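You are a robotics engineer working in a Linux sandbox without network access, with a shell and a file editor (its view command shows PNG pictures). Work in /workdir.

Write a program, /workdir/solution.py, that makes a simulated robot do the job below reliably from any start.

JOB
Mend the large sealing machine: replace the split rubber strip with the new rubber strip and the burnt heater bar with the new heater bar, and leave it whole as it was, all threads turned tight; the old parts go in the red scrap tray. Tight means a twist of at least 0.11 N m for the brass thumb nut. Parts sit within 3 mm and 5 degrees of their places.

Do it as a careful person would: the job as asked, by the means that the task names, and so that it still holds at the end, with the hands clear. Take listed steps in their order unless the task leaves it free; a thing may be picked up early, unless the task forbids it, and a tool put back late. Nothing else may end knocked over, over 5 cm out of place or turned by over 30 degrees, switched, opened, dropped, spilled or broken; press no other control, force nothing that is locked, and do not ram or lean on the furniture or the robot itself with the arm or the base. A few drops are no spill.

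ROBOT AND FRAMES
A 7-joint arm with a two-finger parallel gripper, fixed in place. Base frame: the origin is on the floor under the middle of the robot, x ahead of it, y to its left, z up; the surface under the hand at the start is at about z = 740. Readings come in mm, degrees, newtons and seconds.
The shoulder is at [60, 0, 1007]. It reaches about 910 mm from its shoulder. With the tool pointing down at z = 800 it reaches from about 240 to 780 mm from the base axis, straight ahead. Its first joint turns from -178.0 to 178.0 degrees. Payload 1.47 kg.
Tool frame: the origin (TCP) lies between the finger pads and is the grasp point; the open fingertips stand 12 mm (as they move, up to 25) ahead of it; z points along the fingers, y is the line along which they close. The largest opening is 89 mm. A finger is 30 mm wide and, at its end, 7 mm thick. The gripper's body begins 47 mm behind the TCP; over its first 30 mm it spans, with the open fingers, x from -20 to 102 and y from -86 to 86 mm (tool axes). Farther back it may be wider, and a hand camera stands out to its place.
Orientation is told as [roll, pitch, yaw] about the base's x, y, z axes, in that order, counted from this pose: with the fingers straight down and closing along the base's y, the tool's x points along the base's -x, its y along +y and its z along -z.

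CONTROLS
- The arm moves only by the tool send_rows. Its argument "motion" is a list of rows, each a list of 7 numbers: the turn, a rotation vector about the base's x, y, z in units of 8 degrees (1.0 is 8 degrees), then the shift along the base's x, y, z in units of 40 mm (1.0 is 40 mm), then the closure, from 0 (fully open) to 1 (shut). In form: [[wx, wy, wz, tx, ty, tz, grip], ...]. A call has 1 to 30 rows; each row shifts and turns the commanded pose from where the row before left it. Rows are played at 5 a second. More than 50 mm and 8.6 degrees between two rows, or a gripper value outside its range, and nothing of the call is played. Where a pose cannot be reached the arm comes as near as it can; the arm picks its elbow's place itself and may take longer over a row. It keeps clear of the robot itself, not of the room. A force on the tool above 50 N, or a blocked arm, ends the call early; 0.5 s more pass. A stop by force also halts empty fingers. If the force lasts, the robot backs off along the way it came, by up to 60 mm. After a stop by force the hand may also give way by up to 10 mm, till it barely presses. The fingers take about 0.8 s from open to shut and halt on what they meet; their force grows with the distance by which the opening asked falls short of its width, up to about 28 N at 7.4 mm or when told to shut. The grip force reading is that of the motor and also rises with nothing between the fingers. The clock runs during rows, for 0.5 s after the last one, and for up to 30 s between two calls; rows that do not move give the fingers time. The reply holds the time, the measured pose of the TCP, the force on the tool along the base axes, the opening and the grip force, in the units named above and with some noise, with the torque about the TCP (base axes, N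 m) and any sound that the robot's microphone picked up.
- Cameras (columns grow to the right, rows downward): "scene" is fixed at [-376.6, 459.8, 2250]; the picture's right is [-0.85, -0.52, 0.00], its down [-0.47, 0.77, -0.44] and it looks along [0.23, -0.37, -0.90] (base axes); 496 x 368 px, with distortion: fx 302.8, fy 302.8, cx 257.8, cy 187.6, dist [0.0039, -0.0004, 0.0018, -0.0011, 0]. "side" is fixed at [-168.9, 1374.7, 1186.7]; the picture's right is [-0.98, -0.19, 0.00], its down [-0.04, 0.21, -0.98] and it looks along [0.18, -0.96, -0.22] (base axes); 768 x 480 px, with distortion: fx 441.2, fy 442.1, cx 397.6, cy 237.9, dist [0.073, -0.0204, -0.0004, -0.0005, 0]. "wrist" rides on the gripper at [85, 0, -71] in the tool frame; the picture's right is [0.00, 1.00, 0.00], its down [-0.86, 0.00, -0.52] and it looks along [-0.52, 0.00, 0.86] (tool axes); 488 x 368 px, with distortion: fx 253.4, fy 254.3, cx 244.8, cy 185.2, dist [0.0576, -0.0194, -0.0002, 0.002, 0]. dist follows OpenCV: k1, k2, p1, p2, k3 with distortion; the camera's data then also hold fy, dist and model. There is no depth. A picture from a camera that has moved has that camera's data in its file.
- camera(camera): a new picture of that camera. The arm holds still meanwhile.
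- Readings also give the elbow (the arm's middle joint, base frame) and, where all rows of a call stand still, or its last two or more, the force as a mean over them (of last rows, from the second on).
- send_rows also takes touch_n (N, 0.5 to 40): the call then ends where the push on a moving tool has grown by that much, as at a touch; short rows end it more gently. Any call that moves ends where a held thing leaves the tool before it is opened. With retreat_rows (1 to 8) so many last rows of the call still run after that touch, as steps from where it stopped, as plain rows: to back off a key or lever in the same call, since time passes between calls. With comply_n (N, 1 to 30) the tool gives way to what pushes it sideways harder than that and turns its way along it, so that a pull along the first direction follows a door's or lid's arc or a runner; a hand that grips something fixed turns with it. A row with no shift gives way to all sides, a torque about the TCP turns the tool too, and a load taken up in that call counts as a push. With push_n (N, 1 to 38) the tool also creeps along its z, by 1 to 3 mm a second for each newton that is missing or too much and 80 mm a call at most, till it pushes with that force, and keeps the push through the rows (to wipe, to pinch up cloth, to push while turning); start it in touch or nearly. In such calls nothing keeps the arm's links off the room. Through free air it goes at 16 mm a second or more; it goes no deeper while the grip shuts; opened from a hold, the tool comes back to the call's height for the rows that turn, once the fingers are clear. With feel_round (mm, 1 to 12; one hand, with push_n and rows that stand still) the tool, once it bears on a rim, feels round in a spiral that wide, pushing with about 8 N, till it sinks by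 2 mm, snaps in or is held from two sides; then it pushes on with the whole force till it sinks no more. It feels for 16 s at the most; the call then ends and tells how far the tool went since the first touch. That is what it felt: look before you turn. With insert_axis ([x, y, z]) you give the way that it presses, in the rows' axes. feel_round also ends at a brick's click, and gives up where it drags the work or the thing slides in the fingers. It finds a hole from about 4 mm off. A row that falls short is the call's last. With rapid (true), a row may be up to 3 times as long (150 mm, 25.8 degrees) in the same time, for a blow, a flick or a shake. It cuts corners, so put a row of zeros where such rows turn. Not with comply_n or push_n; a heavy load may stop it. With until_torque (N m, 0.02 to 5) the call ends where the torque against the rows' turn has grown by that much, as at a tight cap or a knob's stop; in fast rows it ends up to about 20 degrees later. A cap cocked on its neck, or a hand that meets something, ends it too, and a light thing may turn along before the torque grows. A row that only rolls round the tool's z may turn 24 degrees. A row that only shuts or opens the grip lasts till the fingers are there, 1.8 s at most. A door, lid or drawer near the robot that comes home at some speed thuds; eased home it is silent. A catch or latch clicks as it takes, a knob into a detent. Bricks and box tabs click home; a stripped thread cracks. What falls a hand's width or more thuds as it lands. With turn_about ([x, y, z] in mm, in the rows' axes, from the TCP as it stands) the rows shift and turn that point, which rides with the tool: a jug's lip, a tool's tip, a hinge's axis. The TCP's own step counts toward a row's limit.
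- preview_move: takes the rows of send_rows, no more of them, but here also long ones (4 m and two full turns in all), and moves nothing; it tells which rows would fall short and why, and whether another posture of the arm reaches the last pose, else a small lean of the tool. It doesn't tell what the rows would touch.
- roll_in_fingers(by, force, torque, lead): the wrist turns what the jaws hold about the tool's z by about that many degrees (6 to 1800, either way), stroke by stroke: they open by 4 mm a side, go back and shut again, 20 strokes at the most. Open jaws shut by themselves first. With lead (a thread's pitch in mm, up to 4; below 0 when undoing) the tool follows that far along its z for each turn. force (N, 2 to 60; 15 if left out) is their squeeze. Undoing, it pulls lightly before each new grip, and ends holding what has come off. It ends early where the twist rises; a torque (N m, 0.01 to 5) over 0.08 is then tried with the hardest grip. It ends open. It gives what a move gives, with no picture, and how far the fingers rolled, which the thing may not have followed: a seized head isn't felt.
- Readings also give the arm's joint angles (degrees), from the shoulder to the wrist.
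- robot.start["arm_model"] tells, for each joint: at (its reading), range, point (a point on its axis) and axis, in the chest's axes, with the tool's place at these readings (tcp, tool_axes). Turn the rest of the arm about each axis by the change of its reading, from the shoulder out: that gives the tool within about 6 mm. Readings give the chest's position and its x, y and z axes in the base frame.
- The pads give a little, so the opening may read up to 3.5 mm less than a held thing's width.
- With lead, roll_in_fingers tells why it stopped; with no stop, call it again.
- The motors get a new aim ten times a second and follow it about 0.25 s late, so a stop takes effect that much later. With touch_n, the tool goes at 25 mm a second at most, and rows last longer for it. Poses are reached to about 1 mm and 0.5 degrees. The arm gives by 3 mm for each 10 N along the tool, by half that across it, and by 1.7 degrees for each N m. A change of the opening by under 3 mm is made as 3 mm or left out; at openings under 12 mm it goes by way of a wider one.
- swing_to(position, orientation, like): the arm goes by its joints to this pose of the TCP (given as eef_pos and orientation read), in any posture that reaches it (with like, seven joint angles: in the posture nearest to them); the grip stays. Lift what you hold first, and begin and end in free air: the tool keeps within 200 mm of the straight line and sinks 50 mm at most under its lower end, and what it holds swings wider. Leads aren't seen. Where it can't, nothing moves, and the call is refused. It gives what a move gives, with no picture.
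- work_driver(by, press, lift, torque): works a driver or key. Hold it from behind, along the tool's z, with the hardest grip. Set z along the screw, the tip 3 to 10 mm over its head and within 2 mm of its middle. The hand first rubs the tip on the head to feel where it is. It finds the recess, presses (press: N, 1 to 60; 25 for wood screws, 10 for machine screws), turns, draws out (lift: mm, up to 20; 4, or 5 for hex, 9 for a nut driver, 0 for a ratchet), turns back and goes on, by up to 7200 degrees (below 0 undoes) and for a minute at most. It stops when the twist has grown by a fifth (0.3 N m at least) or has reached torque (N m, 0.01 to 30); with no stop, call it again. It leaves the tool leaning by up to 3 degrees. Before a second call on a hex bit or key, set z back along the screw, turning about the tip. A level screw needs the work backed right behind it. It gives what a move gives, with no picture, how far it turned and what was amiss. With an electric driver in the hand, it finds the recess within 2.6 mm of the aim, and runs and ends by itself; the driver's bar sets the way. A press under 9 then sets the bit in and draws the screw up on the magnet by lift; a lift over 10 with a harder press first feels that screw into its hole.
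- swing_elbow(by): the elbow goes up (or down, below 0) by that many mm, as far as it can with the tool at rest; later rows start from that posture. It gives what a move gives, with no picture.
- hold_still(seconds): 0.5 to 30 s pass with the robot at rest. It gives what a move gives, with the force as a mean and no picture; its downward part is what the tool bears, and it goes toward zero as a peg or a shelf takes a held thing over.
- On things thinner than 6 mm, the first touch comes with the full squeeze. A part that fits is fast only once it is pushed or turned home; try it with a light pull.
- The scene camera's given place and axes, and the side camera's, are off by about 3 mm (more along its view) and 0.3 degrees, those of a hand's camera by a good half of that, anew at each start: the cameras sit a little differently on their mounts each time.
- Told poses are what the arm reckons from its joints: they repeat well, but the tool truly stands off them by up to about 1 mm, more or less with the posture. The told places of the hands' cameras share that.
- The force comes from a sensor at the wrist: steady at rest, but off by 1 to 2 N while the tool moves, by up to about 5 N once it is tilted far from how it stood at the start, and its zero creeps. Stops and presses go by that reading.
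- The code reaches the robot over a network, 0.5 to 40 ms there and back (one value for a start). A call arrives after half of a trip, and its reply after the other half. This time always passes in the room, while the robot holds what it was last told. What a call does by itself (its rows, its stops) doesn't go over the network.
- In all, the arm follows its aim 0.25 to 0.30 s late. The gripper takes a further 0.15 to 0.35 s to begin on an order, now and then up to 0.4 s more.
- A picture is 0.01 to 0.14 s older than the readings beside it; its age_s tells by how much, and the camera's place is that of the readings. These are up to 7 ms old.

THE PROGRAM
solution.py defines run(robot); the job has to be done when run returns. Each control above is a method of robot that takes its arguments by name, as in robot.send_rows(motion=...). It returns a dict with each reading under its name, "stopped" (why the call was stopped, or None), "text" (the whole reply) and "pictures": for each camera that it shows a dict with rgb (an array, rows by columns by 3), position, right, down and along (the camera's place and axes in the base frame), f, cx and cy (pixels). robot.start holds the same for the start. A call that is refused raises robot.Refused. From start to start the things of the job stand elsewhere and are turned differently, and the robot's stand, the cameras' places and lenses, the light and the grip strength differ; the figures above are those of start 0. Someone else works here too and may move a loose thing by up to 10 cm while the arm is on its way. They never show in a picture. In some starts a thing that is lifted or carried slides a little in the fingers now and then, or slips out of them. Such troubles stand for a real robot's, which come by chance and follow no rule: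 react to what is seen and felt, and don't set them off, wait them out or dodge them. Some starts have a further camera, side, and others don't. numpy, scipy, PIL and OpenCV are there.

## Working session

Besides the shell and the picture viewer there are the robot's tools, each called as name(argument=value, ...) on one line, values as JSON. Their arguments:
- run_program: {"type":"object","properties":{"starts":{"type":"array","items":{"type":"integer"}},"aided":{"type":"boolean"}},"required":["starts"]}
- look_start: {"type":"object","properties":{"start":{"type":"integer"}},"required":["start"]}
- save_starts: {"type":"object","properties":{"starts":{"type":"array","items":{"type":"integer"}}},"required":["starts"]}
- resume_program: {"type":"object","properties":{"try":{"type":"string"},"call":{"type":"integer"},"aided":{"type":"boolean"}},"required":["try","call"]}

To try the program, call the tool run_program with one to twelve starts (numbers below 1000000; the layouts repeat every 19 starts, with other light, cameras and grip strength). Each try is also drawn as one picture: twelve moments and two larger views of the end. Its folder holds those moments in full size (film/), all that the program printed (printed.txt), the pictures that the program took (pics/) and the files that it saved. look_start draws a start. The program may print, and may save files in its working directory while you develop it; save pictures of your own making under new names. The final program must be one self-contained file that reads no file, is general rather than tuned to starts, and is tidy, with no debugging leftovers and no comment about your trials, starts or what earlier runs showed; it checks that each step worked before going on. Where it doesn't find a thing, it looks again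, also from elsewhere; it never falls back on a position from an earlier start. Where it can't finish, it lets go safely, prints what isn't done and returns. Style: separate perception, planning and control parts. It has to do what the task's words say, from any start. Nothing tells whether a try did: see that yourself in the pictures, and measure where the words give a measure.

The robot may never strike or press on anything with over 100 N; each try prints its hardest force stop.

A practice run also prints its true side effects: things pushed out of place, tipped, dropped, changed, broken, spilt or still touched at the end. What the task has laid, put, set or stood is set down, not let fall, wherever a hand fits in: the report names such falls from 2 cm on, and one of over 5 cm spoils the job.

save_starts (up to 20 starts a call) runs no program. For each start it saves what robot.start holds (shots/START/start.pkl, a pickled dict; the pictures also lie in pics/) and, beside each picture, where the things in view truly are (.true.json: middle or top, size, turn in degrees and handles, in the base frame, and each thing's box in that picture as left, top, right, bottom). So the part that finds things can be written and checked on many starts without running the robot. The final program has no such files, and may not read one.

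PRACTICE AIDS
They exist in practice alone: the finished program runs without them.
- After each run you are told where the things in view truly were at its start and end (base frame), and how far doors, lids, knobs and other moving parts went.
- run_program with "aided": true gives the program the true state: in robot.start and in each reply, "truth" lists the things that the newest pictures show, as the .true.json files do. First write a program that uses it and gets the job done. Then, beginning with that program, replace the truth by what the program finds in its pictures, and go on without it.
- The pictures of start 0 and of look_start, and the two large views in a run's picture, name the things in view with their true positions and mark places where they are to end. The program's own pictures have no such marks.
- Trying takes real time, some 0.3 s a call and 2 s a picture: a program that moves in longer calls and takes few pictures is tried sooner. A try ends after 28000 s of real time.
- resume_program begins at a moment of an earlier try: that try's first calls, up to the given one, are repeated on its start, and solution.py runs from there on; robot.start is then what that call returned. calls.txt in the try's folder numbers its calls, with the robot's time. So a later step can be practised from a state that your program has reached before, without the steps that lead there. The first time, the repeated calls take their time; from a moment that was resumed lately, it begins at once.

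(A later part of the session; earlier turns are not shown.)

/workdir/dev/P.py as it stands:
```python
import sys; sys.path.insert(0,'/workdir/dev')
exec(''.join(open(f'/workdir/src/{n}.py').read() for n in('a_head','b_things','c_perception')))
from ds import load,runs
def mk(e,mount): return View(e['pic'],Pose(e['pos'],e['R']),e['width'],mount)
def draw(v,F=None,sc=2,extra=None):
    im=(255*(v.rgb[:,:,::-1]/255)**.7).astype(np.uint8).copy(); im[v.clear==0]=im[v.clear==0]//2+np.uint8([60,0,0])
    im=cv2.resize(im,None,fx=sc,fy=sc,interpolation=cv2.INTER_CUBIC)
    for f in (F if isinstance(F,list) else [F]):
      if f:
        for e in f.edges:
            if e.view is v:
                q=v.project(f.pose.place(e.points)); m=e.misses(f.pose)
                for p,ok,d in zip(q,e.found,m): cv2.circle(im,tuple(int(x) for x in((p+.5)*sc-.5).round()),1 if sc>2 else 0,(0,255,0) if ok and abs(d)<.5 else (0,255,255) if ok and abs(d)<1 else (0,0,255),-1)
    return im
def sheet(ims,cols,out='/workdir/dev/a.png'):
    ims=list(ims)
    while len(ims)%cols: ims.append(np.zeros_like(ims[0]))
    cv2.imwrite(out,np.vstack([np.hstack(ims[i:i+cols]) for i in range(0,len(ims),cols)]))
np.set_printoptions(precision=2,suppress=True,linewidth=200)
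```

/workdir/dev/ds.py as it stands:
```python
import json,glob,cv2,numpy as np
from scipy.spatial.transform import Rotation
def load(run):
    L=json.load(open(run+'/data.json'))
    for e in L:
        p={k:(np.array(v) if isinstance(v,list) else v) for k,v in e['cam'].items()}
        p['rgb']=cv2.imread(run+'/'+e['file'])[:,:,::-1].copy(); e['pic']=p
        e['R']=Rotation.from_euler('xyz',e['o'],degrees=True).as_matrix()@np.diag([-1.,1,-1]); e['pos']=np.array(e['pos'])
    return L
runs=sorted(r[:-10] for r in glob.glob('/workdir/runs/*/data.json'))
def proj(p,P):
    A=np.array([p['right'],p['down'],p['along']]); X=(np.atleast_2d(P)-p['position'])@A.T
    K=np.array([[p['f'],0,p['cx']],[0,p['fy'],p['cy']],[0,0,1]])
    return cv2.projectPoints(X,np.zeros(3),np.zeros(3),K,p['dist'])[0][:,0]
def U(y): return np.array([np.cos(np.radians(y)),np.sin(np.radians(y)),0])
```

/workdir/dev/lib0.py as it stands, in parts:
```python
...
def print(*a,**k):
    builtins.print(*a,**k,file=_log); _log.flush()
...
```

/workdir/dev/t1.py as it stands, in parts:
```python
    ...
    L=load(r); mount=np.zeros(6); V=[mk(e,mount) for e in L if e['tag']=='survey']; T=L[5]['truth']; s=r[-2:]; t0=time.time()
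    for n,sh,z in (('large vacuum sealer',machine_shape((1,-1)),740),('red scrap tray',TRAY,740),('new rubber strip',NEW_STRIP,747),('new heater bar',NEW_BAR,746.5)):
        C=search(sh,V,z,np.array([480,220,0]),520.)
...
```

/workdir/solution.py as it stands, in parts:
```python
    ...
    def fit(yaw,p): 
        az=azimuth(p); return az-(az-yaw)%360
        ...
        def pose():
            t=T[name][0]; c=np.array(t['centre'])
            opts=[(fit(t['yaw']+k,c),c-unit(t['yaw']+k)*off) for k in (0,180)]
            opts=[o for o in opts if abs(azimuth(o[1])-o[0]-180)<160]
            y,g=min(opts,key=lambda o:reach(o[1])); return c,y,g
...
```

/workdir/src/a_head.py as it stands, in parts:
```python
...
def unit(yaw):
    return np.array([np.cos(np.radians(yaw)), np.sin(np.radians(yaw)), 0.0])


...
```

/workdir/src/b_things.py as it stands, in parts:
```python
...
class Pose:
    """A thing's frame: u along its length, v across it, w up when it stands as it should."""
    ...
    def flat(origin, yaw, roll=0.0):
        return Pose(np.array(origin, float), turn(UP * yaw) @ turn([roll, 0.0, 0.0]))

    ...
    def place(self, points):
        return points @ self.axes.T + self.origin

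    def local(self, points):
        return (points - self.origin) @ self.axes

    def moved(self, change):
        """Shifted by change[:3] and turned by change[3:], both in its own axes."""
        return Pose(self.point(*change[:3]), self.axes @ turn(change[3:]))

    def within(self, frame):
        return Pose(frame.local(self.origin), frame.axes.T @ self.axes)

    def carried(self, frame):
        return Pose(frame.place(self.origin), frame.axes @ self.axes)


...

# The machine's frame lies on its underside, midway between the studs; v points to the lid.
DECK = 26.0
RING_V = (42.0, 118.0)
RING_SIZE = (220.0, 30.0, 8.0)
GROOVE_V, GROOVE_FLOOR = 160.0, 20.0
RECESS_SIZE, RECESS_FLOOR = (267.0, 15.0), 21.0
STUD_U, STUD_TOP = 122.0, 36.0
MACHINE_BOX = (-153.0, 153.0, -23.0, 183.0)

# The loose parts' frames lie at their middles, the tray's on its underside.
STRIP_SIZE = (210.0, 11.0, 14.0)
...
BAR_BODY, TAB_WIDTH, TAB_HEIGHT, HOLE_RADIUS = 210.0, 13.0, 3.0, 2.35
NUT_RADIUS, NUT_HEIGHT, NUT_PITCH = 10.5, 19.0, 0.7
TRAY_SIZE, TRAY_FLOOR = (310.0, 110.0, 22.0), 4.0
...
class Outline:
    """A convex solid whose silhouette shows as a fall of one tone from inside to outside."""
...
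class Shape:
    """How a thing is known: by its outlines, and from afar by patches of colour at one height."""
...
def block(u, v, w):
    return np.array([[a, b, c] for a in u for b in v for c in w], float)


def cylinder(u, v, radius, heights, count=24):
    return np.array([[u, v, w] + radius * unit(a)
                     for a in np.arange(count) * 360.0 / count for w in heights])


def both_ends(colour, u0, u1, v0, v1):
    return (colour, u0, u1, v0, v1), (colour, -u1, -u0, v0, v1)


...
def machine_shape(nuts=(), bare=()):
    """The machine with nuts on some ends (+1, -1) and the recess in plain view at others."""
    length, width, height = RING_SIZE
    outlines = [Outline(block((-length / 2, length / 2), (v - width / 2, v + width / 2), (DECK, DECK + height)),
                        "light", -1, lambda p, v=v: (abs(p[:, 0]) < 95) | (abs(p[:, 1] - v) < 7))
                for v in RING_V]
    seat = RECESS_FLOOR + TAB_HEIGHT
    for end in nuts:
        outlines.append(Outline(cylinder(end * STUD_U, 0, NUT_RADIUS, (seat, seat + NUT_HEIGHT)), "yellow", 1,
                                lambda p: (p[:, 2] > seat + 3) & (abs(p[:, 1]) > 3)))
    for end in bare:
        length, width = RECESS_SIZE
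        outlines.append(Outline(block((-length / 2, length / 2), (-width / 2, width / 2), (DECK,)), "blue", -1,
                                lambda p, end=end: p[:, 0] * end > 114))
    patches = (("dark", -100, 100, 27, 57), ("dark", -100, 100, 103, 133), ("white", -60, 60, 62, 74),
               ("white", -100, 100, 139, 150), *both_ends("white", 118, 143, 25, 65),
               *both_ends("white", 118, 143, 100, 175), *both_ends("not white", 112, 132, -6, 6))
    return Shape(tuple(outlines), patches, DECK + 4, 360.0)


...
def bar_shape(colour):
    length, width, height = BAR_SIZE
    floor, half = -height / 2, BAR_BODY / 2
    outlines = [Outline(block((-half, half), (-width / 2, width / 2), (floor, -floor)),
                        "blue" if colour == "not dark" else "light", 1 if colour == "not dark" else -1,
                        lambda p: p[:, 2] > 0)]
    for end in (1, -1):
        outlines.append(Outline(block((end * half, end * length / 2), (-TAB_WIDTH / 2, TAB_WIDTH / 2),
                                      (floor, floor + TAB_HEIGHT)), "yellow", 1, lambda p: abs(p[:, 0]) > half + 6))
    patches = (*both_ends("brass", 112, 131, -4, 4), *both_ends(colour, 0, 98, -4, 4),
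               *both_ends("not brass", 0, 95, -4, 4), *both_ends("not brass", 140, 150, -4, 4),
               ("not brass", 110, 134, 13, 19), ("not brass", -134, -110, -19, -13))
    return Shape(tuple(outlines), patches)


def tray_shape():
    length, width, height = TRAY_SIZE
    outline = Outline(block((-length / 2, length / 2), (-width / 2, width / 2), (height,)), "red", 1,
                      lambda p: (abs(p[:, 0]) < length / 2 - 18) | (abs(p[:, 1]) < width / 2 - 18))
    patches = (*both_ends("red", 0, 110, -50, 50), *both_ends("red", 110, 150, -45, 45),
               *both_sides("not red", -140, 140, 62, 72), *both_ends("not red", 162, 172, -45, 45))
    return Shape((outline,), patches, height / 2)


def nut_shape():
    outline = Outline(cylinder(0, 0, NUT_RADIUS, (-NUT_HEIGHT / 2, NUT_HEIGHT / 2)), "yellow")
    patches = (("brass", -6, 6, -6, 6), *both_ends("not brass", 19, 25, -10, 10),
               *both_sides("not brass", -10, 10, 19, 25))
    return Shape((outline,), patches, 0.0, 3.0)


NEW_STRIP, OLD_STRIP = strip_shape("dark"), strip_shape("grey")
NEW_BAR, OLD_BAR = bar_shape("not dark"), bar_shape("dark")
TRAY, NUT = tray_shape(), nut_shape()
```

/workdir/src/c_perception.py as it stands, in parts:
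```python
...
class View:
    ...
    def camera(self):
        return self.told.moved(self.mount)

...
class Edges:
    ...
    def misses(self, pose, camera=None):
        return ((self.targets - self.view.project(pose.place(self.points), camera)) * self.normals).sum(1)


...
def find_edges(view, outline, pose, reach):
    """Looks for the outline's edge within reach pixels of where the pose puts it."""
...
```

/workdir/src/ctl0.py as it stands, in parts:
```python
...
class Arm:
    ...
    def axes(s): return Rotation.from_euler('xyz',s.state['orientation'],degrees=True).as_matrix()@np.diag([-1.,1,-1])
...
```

```bash
cd /workdir/dev; cat > t2.py <<'E'
from P import *
import pickle
ims=[]; R={}; out={}
for r in runs:
    L=load(r); mount=np.zeros(6); T=L[5]['truth']; t=T['large vacuum sealer'][0]
    g=Pose.flat(at(np.array(t['centre'])-28*unit(t['yaw']+90),740),t['yaw'])
    V=[mk(e,mount) for e in L if e['tag'] in('nut','mhigh')]; sh=machine_shape((1,-1))
    F=fit(sh,V,g,np.array([5,5,2,.3,.5,3.]),10,True); F=fit(sh,V,F.pose,np.array([5,5,2,.3,.5,3.]),4,True)
    out[r]=(mount.copy(),F.pose.origin,F.pose.axes)
    print(r[-2:],mount,F.pose.origin-g.origin,Rotation.from_matrix(g.axes.T@F.pose.axes).as_rotvec(degrees=True),'%.2f %.2f %.2f'%(F.along,F.across,F.error),end=' ')
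    d=[]
    for v in V[1:]:
        f=fit(sh,[v],F.pose,np.array([3,3,0,0,0,0]),4); d.append(F.pose.local(f.pose.origin)[:2])
    print(np.array(d).std(0))
    for e in F.edges:
        m=e.misses(F.pose); P=F.pose.place(e.points); mm=m*(e.view.camera.local(P)[:,2])/253
        for p,x,ok,a in zip(e.points,mm,e.found,e.across):
            if ok and abs(x)<1.5:
                k=('nut',round(p[2]/6)*6) if abs(p[1])<12 else ('ring end',round(p[2])) if a else ('ring',round(p[1]),round(p[2]))
                R.setdefault(k,[]).append(x)
    if r[-2:] in('21','25'): ims+= [draw(v,F,2)[:560,100:876] for v in (V[1],V[2],V[3])]
for k in sorted(R,key=str):
    if len(R[k])>100: print(k,len(R[k]),np.percentile(R[k],[25,50,75]))
sheet(ims,3); pickle.dump(out,open('cal.pkl','wb'))
E
python t2.py
```

```text
19 [-0.96 -0.7  -0.17 -0.   -0.1  -0.21] [ 0.95 -0.96  0.85] [ 0.11  0.09 -0.33] 0.85 0.71 0.58 [0.77 0.11]
20 [ 0.12  0.2  -1.29 -0.06 -0.16  0.07] [-0.5  -0.74 -1.84] [-0.02 -0.17 -0.51] 0.86 0.78 0.57 [0.66 0.12]
21 [ 0.1  -0.1  -0.35 -0.08  0.09 -0.08] [ 0.26  0.33 -0.65] [ 0.17  0.03 -0.1 ] 0.89 0.84 0.52 [0.45 0.13]
22 [-1.43 -0.56 -1.78  0.03  0.05 -0.18] [ 0.05  0.55 -1.96] [ 0.08  0.05 -0.25] 0.88 0.86 0.51 [0.6  0.15]
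23 [-0.77  0.33  1.39 -0.1  -0.14  0.05] [-0.71 -0.99  1.8 ] [0.16 0.02 0.2 ] 0.82 0.81 0.56 [0.43 0.1 ]
24 [ 0.39  1.91  1.77 -0.07  0.01 -0.08] [-0.23  0.81 -0.4 ] [0.31 0.08 0.  ] 0.76 0.75 0.57 [0.52 0.25]
25 [ 0.84  0.63 -0.39  0.15  0.21 -0.21] [-0.18 -0.44 -1.26] [-0.25  0.3  -0.12] 0.91 0.83 0.51 [0.48 0.18]
26 [ 2.07  1.68  1.63 -0.16 -0.06 -0.04] [-0.2  -0.35  0.5 ] [0.15 0.07 0.52] 0.85 0.79 0.55 [0.62 0.12]
27 [ 0.38 -0.72 -0.51  0.18 -0.11 -0.01] [-0.3  -0.71 -0.08] [-0.2   0.38  0.07] 0.85 0.80 0.53 [0.56 0.09]
28 [-0.48  1.01  0.48 -0.03 -0.08  0.07] [-1.09 -1.59 -0.93] [-0.13 -0.08  0.12] 0.87 0.81 0.54 [0.36 0.16]
('nut', 30) 681 [-0.72 -0.49 -0.31]
('nut', 36) 664 [-0.42 -0.24 -0.09]
('nut', 42) 2270 [-0.36 -0.18 -0.  ]
('ring end', 26) 840 [0.35 0.59 0.88]
('ring end', 34) 1357 [0.01 0.14 0.4 ]
('ring', 103, 26) 1200 [0.43 0.67 1.14]
('ring', 133, 34) 982 [-0.12 -0.03  0.08]
('ring', 27, 26) 1738 [0.26 0.4  0.54]
('ring', 27, 34) 1428 [-0.06  0.17  0.5 ]
('ring', 57, 26) 1372 [0.04 0.19 0.37]
('ring', 57, 34) 1731 [0.08 0.2  0.38]
```

View /workdir/dev/a.png

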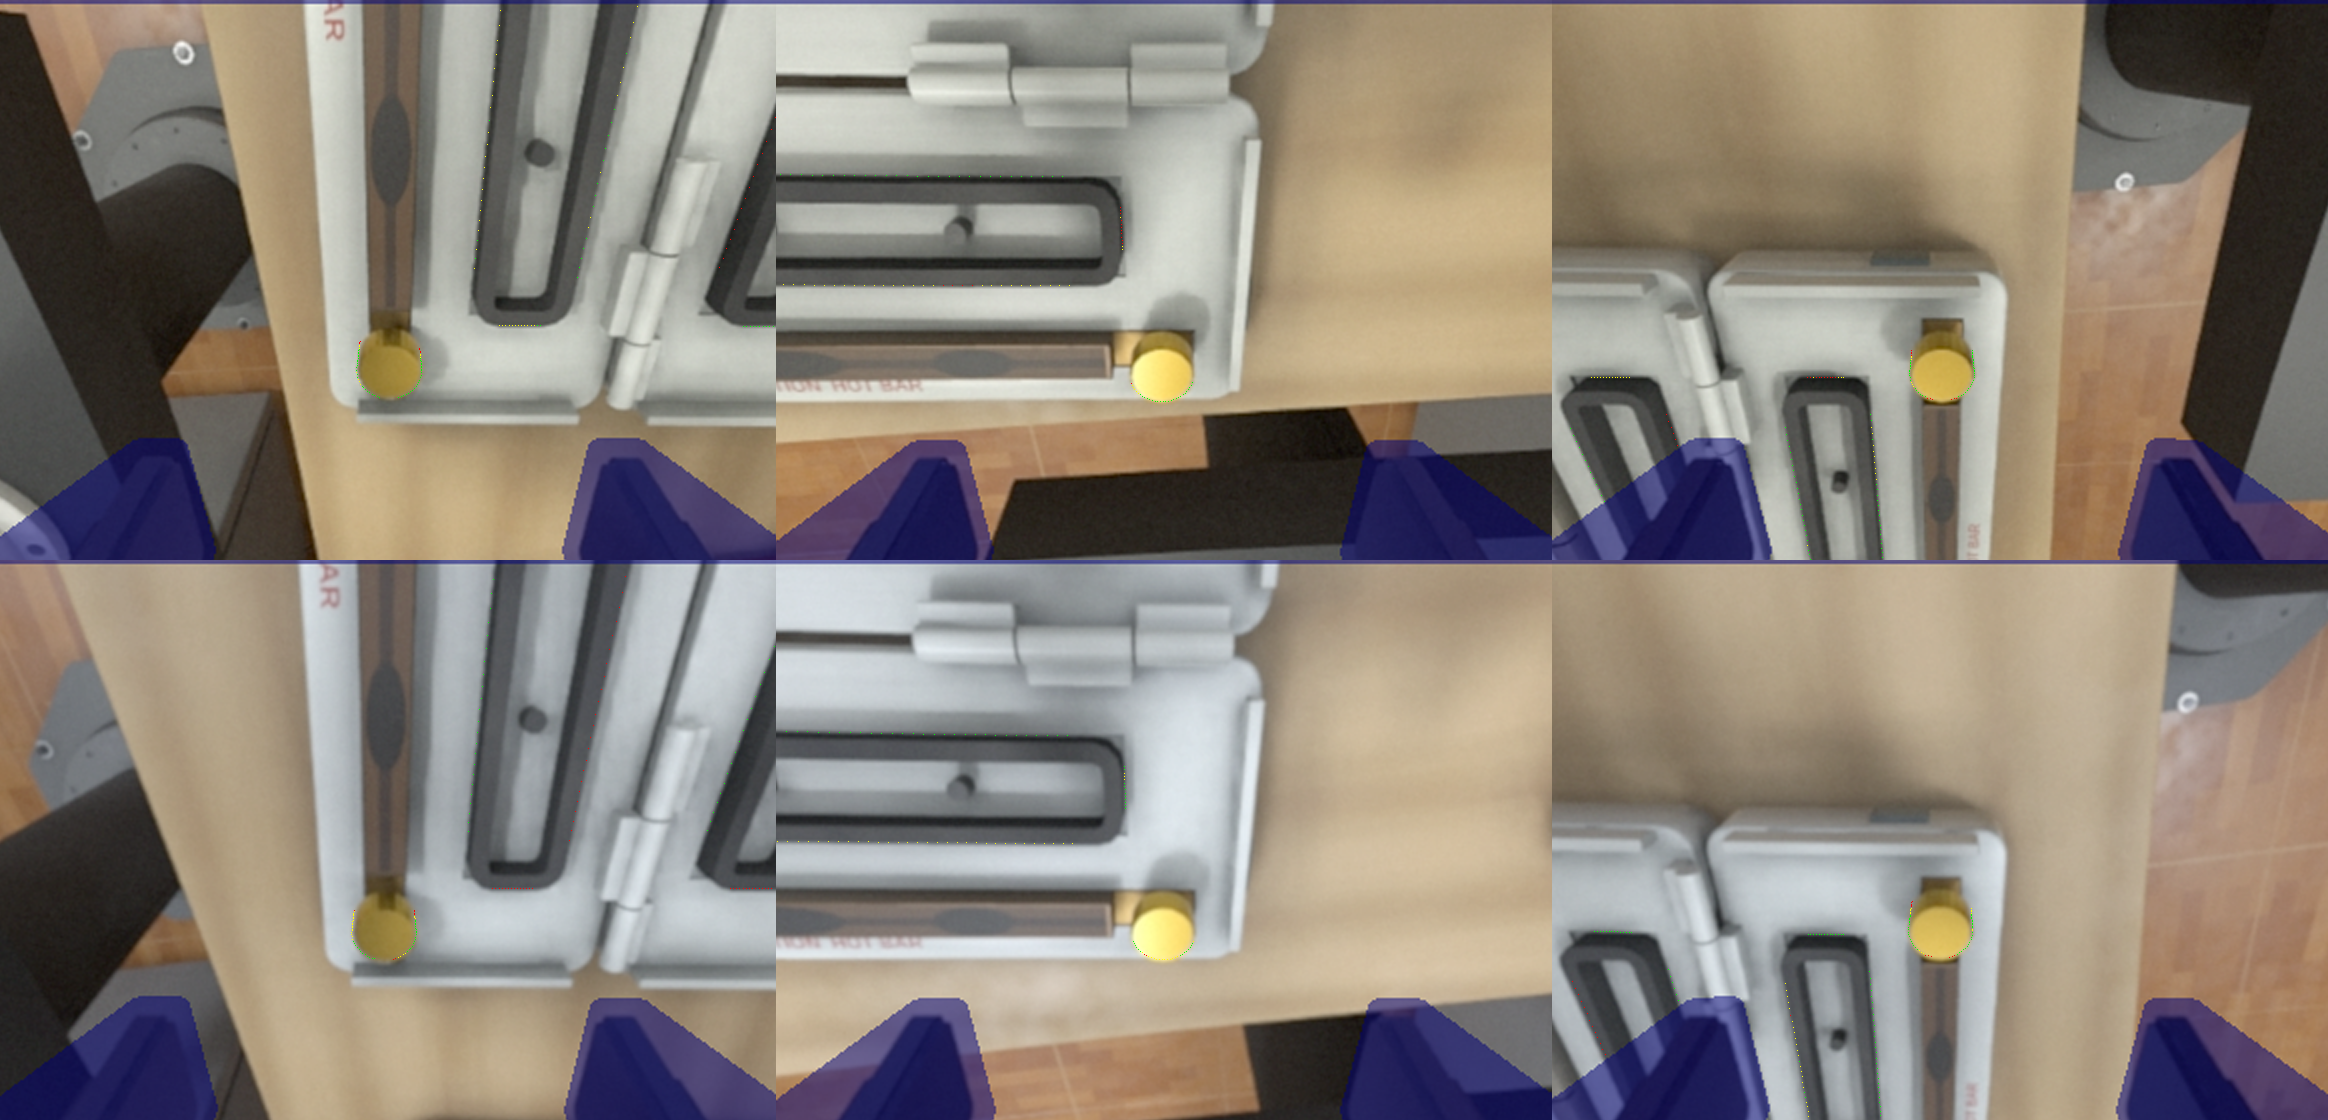

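```bash
cd /workdir/dev; cat > t3.py <<'E'
from P import *
import pickle
cal=pickle.load(open('cal.pkl','rb'))
names='lt wt ht lp wp v0 v1 r h1 su z1 vn'.split()
D=np.array([110,15,34,110.5,15.5,42,118,10.3,43,122,0,0.])
def shape(D):
    lt,wt,ht,lp,wp,v0,v1,r,h1,su,z1,vn=D
    o=[Outline(np.vstack([block((-lt,lt),(v-wt,v+wt),(ht+z,)),block((-lp,lp),(v-wp,v+wp),(DECK+z,))]),"light",-1,lambda p,v=v:(abs(p[:,0])<95)|(abs(p[:,1]-v)<7)) for v,z in((v0,0),(v1,z1))]
    o+=[Outline(cylinder(e*su,vn,r,(h1-10,h1),36),"yellow",1,lambda p:(p[:,2]>h1-8)) for e in(1,-1)]
    return Shape(tuple(o))
def dpts(e,k,D):
    # derivative of the points by the dimensions
    p=e.points; J=np.zeros((len(p),3,len(D)))
    if k<2:
        top=np.clip((p[:,2]-DECK-(D[10] if k else 0))/(D[2]-DECK),0,1); su=np.sign(p[:,0])*(abs(p[:,0])>100); dv=p[:,1]-D[5+k]; sv=np.sign(dv)*(abs(dv)>10)
        J[:,0,0]=su*top; J[:,1,1]=sv*top; J[:,2,2]=top; J[:,0,3]=su*(1-top); J[:,1,4]=sv*(1-top); J[:,1,5+k]=1; J[:,2,10]=k
    else:
        s=1 if k==2 else -1; J[:,0,7]=(p[:,0]-s*D[9])/D[7]; J[:,1,7]=p[:,1]/D[7]; J[:,2,8]=1; J[:,0,9]=s
    return J
data=[]
for r in runs:
    L=load(r); mount=cal[r][0].copy(); data.append([[mk(e,mount) for e in L if e['tag'] in('nut','mhigh')],Pose(*cal[r][1:]),mount,r])
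for it in range(4):
    sh=shape(D); H=np.diag(1/np.array([1,1,1,1,1,1,1,1,1,1,.5,1.])**2); g=np.zeros(len(D)); errs=[]
    for d in data:
        V,pose,mount,r=d; F=fit(sh,V,pose,np.array([5,5,2,.3,.5,3.]),3,True); d[1]=pose=F.pose; errs.append(F.error)
        A=[];B=[];M=[];W=[]
        for v in V:
            for k,o in enumerate(sh.outlines):
                e=find_edges(v,o,pose,2.)
                if not e: continue
                m=e.misses(pose); J=dpts(e,k,D)
                A.append(np.column_stack([(m-replace(e,points=e.points+.01*J[:,:,i]).misses(pose))/.01 for i in range(len(D))]))
                B.append(np.column_stack([(m-e.misses(pose.moved(.01*x[:6]),v.told.moved(mount+.01*x[6:])))/.01 for x in np.eye(12)]))
                M.append(m); W.append(e.found/(1+(m/.6)**2)**2)
        A,B,M,W=np.vstack(A),np.vstack(B),np.concatenate(M),np.concatenate(W)
        pr=np.r_[5,5,.5,.3,.5,3.,MOUNT_DOUBT]**-2.; x0=np.r_[0,0,pose.origin[2]-740-(1 if r[-2:]=='27' else 0),0,0,0,mount]
        Hb=np.linalg.inv(B.T@(B*W[:,None])+np.diag(pr)); C=A.T@(B*W[:,None])
        H+=A.T@(A*W[:,None])-C@Hb@C.T; g+=A.T@(M*W)-C@Hb@(B.T@(M*W)-pr*x0)
    D=D+np.linalg.solve(H,g); print(dict(zip(names,D.round(2).tolist())),np.mean(errs).round(3))
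print(np.sqrt(np.diag(np.linalg.inv(H))))
sh=shape(D)
for V,pose,mount,r in data:
    F=fit(sh,V,pose,np.array([5,5,2,.3,.5,3.]),3,True); d=[]; cal[r]=(mount.copy(),F.pose.origin,F.pose.axes)
    for v in V[1:]:
        f=fit(sh,[v],F.pose,np.array([3,3,0,0,0,0]),4); d.append(F.pose.local(f.pose.origin)[:2])
    print(r[-2:],mount,F.pose.origin[2].round(2),F.pose.axes[2,:2]*57.3,'%.2f %.2f %.2f'%(F.along,F.across,F.error),np.array(d)[:,0],np.array(d)[:,1])
pickle.dump(cal,open('cal.pkl','wb'))
E
python t3.py
```

```text
{'lt': 109.9, 'wt': 14.99, 'ht': 35.14, 'lp': 110.4, 'wp': 15.35, 'v0': 42.04, 'v1': 117.97, 'r': 10.32, 'h1': 43.59, 'su': 121.99, 'z1': -0.08, 'vn': 0.0} 0.411
{'lt': 109.87, 'wt': 14.99, 'ht': 35.58, 'lp': 110.33, 'wp': 15.29, 'v0': 42.07, 'v1': 117.97, 'r': 10.32, 'h1': 43.79, 'su': 121.99, 'z1': -0.04, 'vn': 0.0} 0.314
{'lt': 109.86, 'wt': 14.99, 'ht': 35.76, 'lp': 110.3, 'wp': 15.26, 'v0': 42.07, 'v1': 117.96, 'r': 10.32, 'h1': 43.87, 'su': 122.0, 'z1': 0.0, 'vn': 0.0} 0.289
{'lt': 109.85, 'wt': 14.99, 'ht': 35.84, 'lp': 110.29, 'wp': 15.25, 'v0': 42.08, 'v1': 117.95, 'r': 10.31, 'h1': 43.89, 'su': 122.01, 'z1': 0.03, 'vn': 0.0} 0.286
[0.06 0.03 0.09 0.04 0.02 0.04 0.06 0.02 0.11 0.03 0.13 1.  ]
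19 [-1.43 -0.84 -1.43 -0.08  0.   -0.2 ] 740.5 [-0.02 -0.02] 1.00 0.94 0.27 [ 0.4   0.14  0.06 -0.47 -0.31 -0.1 ] [ 0.01  0.08 -0.04  0.02 -0.04  0.03]
20 [-0.28 -0.39 -1.57 -0.05 -0.07  0.11] 736.39 [ 0.15 -0.18] 0.98 0.93 0.30 [ 0.05 -0.17  0.55 -0.24  0.1   0.02] [ 0.03 -0.02  0.08 -0.08  0.05  0.11]
21 [-0.09 -0.55 -0.55 -0.09  0.13 -0.08] 737.64 [-0.    0.11] 0.98 0.91 0.30 [-0.08  0.13 -0.26  0.06  0.3   0.09] [-0.01 -0.23  0.11 -0.05  0.16 -0.05]
22 [-1.67 -1.26 -1.82 -0.03  0.1  -0.16] 736.21 [0.05 0.01] 0.98 0.92 0.22 [ 0.1   0.13 -0.06 -0.01 -0.25 -0.04] [ 0.01 -0.05  0.04 -0.05  0.08 -0.02]
23 [-0.82  0.72  0.34 -0.05 -0.14  0.02] 741.59 [-0.03 -0.11] 0.98 0.91 0.26 [-0.06 -0.01 -0.09  0.1  -0.06  0.14] [-0.05  0.06  0.02 -0.01 -0.11  0.13]
24 [ 0.47  1.74  1.52 -0.1  -0.01 -0.05] 738.37 [-0.03  0.09] 0.96 0.87 0.30 [ 0.08  0.14  0.04 -0.09  0.13 -0.21] [-0.04 -0.22  0.15 -0.09  0.26 -0.07]
25 [ 0.49 -0.45 -0.78 -0.09  0.32 -0.17] 737.31 [-0.04  0.14] 0.98 0.92 0.32 [ 0.04 -0.17 -0.17  0.46  0.48  0.09] [ 0.03 -0.12  0.07 -0.05  0.14 -0.03]
26 [ 2.06  1.37  1.3  -0.18 -0.06 -0.  ] 739.11 [-0.06 -0.04] 0.98 0.94 0.25 [ 0.01  0.37  0.14 -0.11  0.02 -0.01] [-0.03 -0.09  0.07 -0.05  0.07 -0.01]
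27 [ 0.37 -0.9  -1.71  0.04 -0.08  0.12] 739.9 [-0.48 -0.01] 0.99 0.95 0.25 [-0.04  0.28  0.09 -0.13 -0.07 -0.08] [-0.05 -0.04  0.07 -0.06  0.03 -0.02]
28 [-0.5   1.02  0.6   0.11 -0.11  0.05] 737.61 [-0.06 -0.04] 0.99 0.88 0.37 [-0.06 -0.05 -0.1   0.07  0.04  0.31] [-0.01  0.08  0.01  0.   -0.09  0.16]
```

```bash
cd /workdir; python - <<'E'
import re
s=open('src/b_things.py').read()
a=s.index("# The machine's frame"); b=s.index("# The loose parts")
s=s[:a]+'''# The machine's frame lies on its underside, midway between the studs; v points to the lid.
DECK = 24.0
RING_V = (42.0, 118.0)
RING_SIZE, RING_POCKET = (219.7, 30.0, 10.0), (220.6, 30.5)
GROOVE_V, GROOVE_FLOOR = 160.0, 20.0
RECESS_SIZE, RECESS_FLOOR = (267.0, 15.0), 21.0
STUD_U, STUD_TOP = 122.0, 36.0
MACHINE_BOX = (-153.0, 153.0, -23.0, 183.0)

'''+s[b:]
s=s.replace("NUT_RADIUS, NUT_HEIGHT, NUT_PITCH = 10.5, 19.0, 0.7","NUT_RADIUS, NUT_HEIGHT, NUT_PITCH = 10.3, 18.0, 0.7")
a=s.index("    length, width, height = RING_SIZE"); b=s.index("    patches = ((\"dark\", -100")
s=s[:a]+'''    outlines = [Outline(np.vstack([rectangle(RING_SIZE, v, DECK + RING_SIZE[2]), rectangle(RING_POCKET, v, DECK)]),
                        "light", -1, lambda p, v=v: (abs(p[:, 0]) < 95) | (abs(p[:, 1] - v) < 7))
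                for v in RING_V]
    outlines += [nut_outline(end * STUD_U, DECK + NUT_HEIGHT) for end in nuts]
    outlines += [Outline(rectangle(RECESS_SIZE, 0, DECK), "blue", -1, lambda p, end=end: p[:, 0] * end > 114)
                 for end in bare]
'''+s[b:]
a=s.index("def cylinder"); b=s.index("def both_ends")
s=s[:a]+'''def rectangle(size, v, w):
    return block((-size[0] / 2, size[0] / 2), (v - size[1] / 2, v + size[1] / 2), (w,))


def nut_outline(u, top):
    """The knurled head, without the collar under it."""
    corners = np.array([[u, 0, w] + NUT_RADIUS * unit(a) for a in range(0, 360, 10) for w in (top - 10, top)])
    return Outline(corners, "yellow", 1, lambda p: p[:, 2] > top - 8)


'''+s[b:]
s=s.replace('''    outline = Outline(cylinder(0, 0, NUT_RADIUS, (-NUT_HEIGHT / 2, NUT_HEIGHT / 2)), "yellow")
''','').replace("Shape((outline,), patches, 0.0, 3.0)","Shape((nut_outline(0, NUT_HEIGHT / 2),), patches, 4.0, 3.0)")
a=s.index("    outlines = [Outline(block((-half, half)"); b=s.index("    for end in (1, -1):")
s=s[:a]+'''    outlines = [Outline(rectangle((BAR_BODY, width), 0, -floor), *(("light", -1) if colour == "dark" else ("blue", 1)))]
'''+s[b:]
s=s.replace('Outline(block((-length / 2, length / 2), (-width / 2, width / 2), (height,)), "red", 1,','Outline(rectangle(TRAY_SIZE, 0, height), "red", 1,')
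open('src/b_things.py','w').write(s)
E
cd dev; cat > t4.py <<'E'
from P import *
import pickle
ims=[]; R={}; cal={}
def stat(F,name,key):
    for e in F.edges:
        m=e.misses(F.pose); P=F.pose.place(e.points); mm=m*(e.view.camera.local(P)[:,2])/253
        for p,x,ok,a in zip(e.points,mm,e.found,e.across):
            if ok and abs(x)<3: R.setdefault((name,'across' if a else 'along',key(p)),[]).append(x)
for r in runs:
    L=load(r); mount=np.zeros(6); T=L[5]['truth']; t=T['large vacuum sealer'][0]
    g=Pose.flat(at(np.array(t['centre'])-28*unit(t['yaw']+90),740),t['yaw'])
    V=[mk(e,mount) for e in L if e['tag'] in('nut','mhigh')]; sh=machine_shape((1,-1))
    F=fit(sh,V,g,np.array([5,5,0,.3,.5,3.]),10,True)
    g=replace(F.pose,origin=at(F.pose.origin,740+152*abs(F.pose.axes[2,0]))); F=fit(sh,V,g,np.array([5,5,0,.3,.5,3.]),4,True)
    cal[r]=(mount.copy(),F.pose.origin,F.pose.axes); s=r[-2:]+' '+str(mount)
    for pre,n,sh,z in(('hea','new heater bar',NEW_BAR,746.5),('rub','new rubber strip',NEW_STRIP,747)):
        E=[e for e in L if e['tag'] in(pre+'high',pre+'end',pre+'hover')]
        t=E[-1]['truth'][n][0]; E=[e for e in E if e['truth'][n][0]['centre']==t['centre']]; V=[mk(e,mount) for e in E]
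        roll=90 if t['tilt']>45 else 0
        g=Pose.flat(at(t['centre'],745.5 if roll else z),t['yaw'],roll); F=fit(sh,V,g,np.array([5,0,5,0,3,0.]) if roll else np.array([5,5,0,0,0,3.]),10)
        s+=f" | {pre} {F.pose.origin[:2]-g.origin[:2]} {F.along:.2f} {F.across:.2f} {F.error:.2f}"; stat(F,pre,lambda p:(abs(p[0])>107,round(p[2]/3)))
        if r[-2:] in('23','25'): ims.append(draw(V[-1],F,2)[:,338:638])
        for e in [e for e in L if e['tag']==pre+'held']:
            v=mk(e,mount); g=Pose.flat([-52 if pre=='hea' else -30,0,22.5+(1.5 if roll else 0)],0,180+roll).carried(v.tool); f=fit(sh,[v],g,np.array([4,.3,2,0,1,.3]) if not roll else np.array([4,2,.3,0,.3,1]),10)
            s+=f" {f.pose.within(v.tool).origin}{f.along:.1f},{f.across:.1f}"; stat(f,pre+'held',lambda p:(abs(p[0])>107,round(p[2]/3)))
        if r[-2:] in('23','25'): ims.append(draw(v,f,2)[:,338:638])
    V=[mk(e,mount) for e in L if e['tag']=='tray']; t=T['red scrap tray'][0]; g=Pose.flat(at(t['centre'],740),t['yaw']+90); F=fit(TRAY,V,g,np.array([5,5,0,0,0,3.]),10); stat(F,'tray',lambda p:0)
    print(s,'tray',F.pose.origin[:2]-g.origin[:2])
for k in sorted(R,key=str):
    if len(R[k])>60: print(k,len(R[k]),np.percentile(R[k],[25,50,75]))
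sheet(ims,8); pickle.dump(cal,open('cal.pkl','wb'))
E
python t4.py | sed 's/np.False_/F/; s/np.True_/T/; s/  */ /g'
```

```text
19 [-1.48 -2.07 0.56 -0.08 0.02 -0.19] | hea [ 0.76 -0.57] 0.88 0.87 0.55 [-51.81 0.15 22.38]0.7,0.8 [-51.55 0.15 21.78]0.6,0.8 [-51.82 0.19 22.54]0.5,0.7 | rub [ 1.02 -0.67] 0.98 1.00 0.46 [-29.48 0.07 24.23]0.5,0.9 [-29.57 0.28 24.76]1.0,1.0 [-29.76 -0.08 24.86]0.8,0.8 tray [ 2.59 -0.27]
20 [-0.25 0.71 -3.32 -0.05 -0.08 0.1 ] | hea [-0.36 0.29] 0.88 0.86 0.57 [-52.72 -0.04 22.43]0.7,0.9 [-51.95 0.03 21.87]0.6,0.8 [-52.85 0.05 22.26]0.6,0.8 | rub [-0.33 -0.48] 0.86 0.91 0.59 tray [1.18 0.57]
21 [-0.1 -0.28 -0.91 -0.08 0.13 -0.07] | hea [-0.23 0.2 ] 0.89 0.79 0.52 [-51.71 0.15 22.82]0.7,0.8 [-51.48 -0.04 21.95]0.6,0.8 [-51.92 0.06 22.41]0.5,0.9 | rub [ 0.67 -0.13] 1.00 1.00 0.26 [-29.15 0.01 26.14]0.8,1.0 [-29.11 -0.19 26.77]0.9,1.0 [-30.73 -0.03 25.84]0.8,0.7 tray [2.83 1.22]
22 [-1.71 -0.21 -3.58 -0.03 0.11 -0.16] | hea [-0.44 -0.14] 0.94 0.90 0.48 [-53.15 -0.16 23.6 ]0.7,0.9 [-53.18 -0.18 23.75]0.6,0.8 [-52.77 -0.14 23.19]0.6,0.7 | rub [0.05 0.18] 0.98 1.00 0.27 tray [1.14 1.26]
23 [-0.87 -1.01 3.25 -0.04 -0.12 0.02] | hea [-0.48 -0.14] 0.87 0.81 0.61 [-52.18 -0.14 23.04]0.7,0.8 [-51.45 -0.2 22.26]0.6,0.8 [-52.14 -0.07 22.71]0.7,0.6 | rub [-0.32 -0.4 ] 0.93 0.97 0.46 [-30.18 -0.07 25.02]0.7,0.5 [-30.35 -0.08 25.2 ]1.0,1.0 [-30.26 -0.02 24.85]0.9,0.6 tray [1.74 1.68]
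24 [ 0.44 1.58 1.72 -0.1 -0. -0.05] | hea [-0.77 0.45] 0.91 0.83 0.54 [-53.06 0.02 23.01]0.8,0.8 [-52.54 -0.03 22.01]0.6,0.9 [-53.04 -0.13 22.61]0.8,0.7 | rub [-0.71 0.87] 0.87 0.94 0.57 [-30.21 -0.06 25.81]0.9,0.7 [-29.72 -0.09 24.75]1.0,1.0 [-30.58 -0.01 23.18]0.7,0.9 tray [1.79 1.53]
25 [ 0.52 0.05 -1.63 -0.08 0.32 -0.16] | hea [-0.16 -0.57] 0.91 0.87 0.45 [-51.25 -0. 22.64]0.7,0.7 [-50.87 0.04 22.57]0.6,0.9 [-51.01 -0.12 22.51]0.5,0.8 | rub [-0.16 -0.81] 0.94 0.97 0.49 [-28.71 0.06 24.07]0.6,0.6 [-28.42 0.06 25.11]1.0,1.0 [-30.02 0.03 23.96]0.9,0.7 tray [1.2 1. ]
26 [ 2.05 0.94 1.99 -0.18 -0.05 0. ] | hea [0.46 0.56] 0.81 0.94 0.59 [-52.32 0.1 23.09]0.9,0.8 [-52.25 -0.1 22.54]0.7,0.9 [-52.47 -0.07 23.05]0.4,0.7 | rub [0.81 0.81] 0.94 1.00 0.44 tray [2.56 1.03]
27 [ 0.33 -1.14 -1.29 0.04 -0.07 0.13] | hea [-0.79 -0.43] 0.85 0.85 0.53 [-53.29 -0.03 23.21]0.6,1.0 [-53.05 0.04 22.99]0.7,0.9 [-52.25 -0.06 22.91]0.6,0.8 | rub [0.05 0.21] 0.95 0.99 0.48 [-30.87 -0.01 25.27]0.8,1.0 [-30.86 0.15 25.38]1.0,1.0 [-30.79 -0.12 22.87]0.7,0.6 tray [0.74 0.64]
28 [-0.51 1.26 0.14 0.1 -0.1 0.05] | hea [-0.63 -0.63] 0.91 0.68 0.55 [-51.16 -0.16 22.98]0.6,0.8 [-50.82 -0.1 22.39]0.6,0.8 [-50.86 -0.13 22.61]0.5,0.9 | rub [ 0.42 -1.59] 0.93 0.91 0.54 [-28.05 -0.1 24.98]0.8,1.0 [-28.11 -0.08 25. ]1.0,1.0 [-28.07 -0.18 24.46]0.8,0.6 tray [1.11 0.46]
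('hea', 'across', (F, 2)) 859 [-0.31 -0.04 0.16]
('hea', 'across', (T, -1)) 535 [-0.56 -0.12 0.14]
('hea', 'across', (T, -2)) 338 [-0.55 -0.21 -0.05]
('hea', 'along', (F, 2)) 4725 [-0.32 -0.17 -0.03]
('hea', 'along', (T, -1)) 2356 [0.05 0.26 0.54]
('heaheld', 'across', (F, 2)) 417 [-0.02 0. 0.03]
('heaheld', 'across', (T, -2)) 496 [-0.17 -0.01 0.03]
('heaheld', 'along', (F, 2)) 690 [-0.33 -0.14 -0.02]
('heaheld', 'along', (T, -1)) 1182 [0.04 0.19 0.53]
('rub', 'across', (F, -1)) 188 [-0.17 -0.05 0.07]
('rub', 'across', (F, -2)) 400 [-0.18 -0.04 0.2 ]
('rub', 'across', (F, 0)) 141 [-0.12 -0.05 0.07]
('rub', 'across', (F, 1)) 172 [-0.32 -0.12 0.01]
('rub', 'across', (F, 2)) 740 [-0.4 -0.14 0.03]
('rub', 'along', (F, -2)) 1123 [-0.3 -0.13 0.03]
('rub', 'along', (F, 1)) 3079 [-0.37 -0.15 0.01]
('rub', 'along', (F, 2)) 681 [-0.19 -0.04 0.08]
('rubheld', 'across', (F, -1)) 148 [-0.04 -0.01 0.07]
('rubheld', 'across', (F, -2)) 322 [-0.05 0.03 0.08]
('rubheld', 'across', (F, 0)) 111 [-0.08 -0.03 0. ]
('rubheld', 'across', (F, 1)) 77 [-0.14 -0.09 -0.02]
('rubheld', 'along', (F, 1)) 674 [-0.21 -0.09 -0.03]
('rubheld', 'along', (F, 2)) 63 [-0.21 -0.08 -0.01]
('tray', 'across', 0) 641 [-0.62 -0.13 0.09]
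('tray', 'along', 0) 3287 [-1.19 -0.07 0.18]
```

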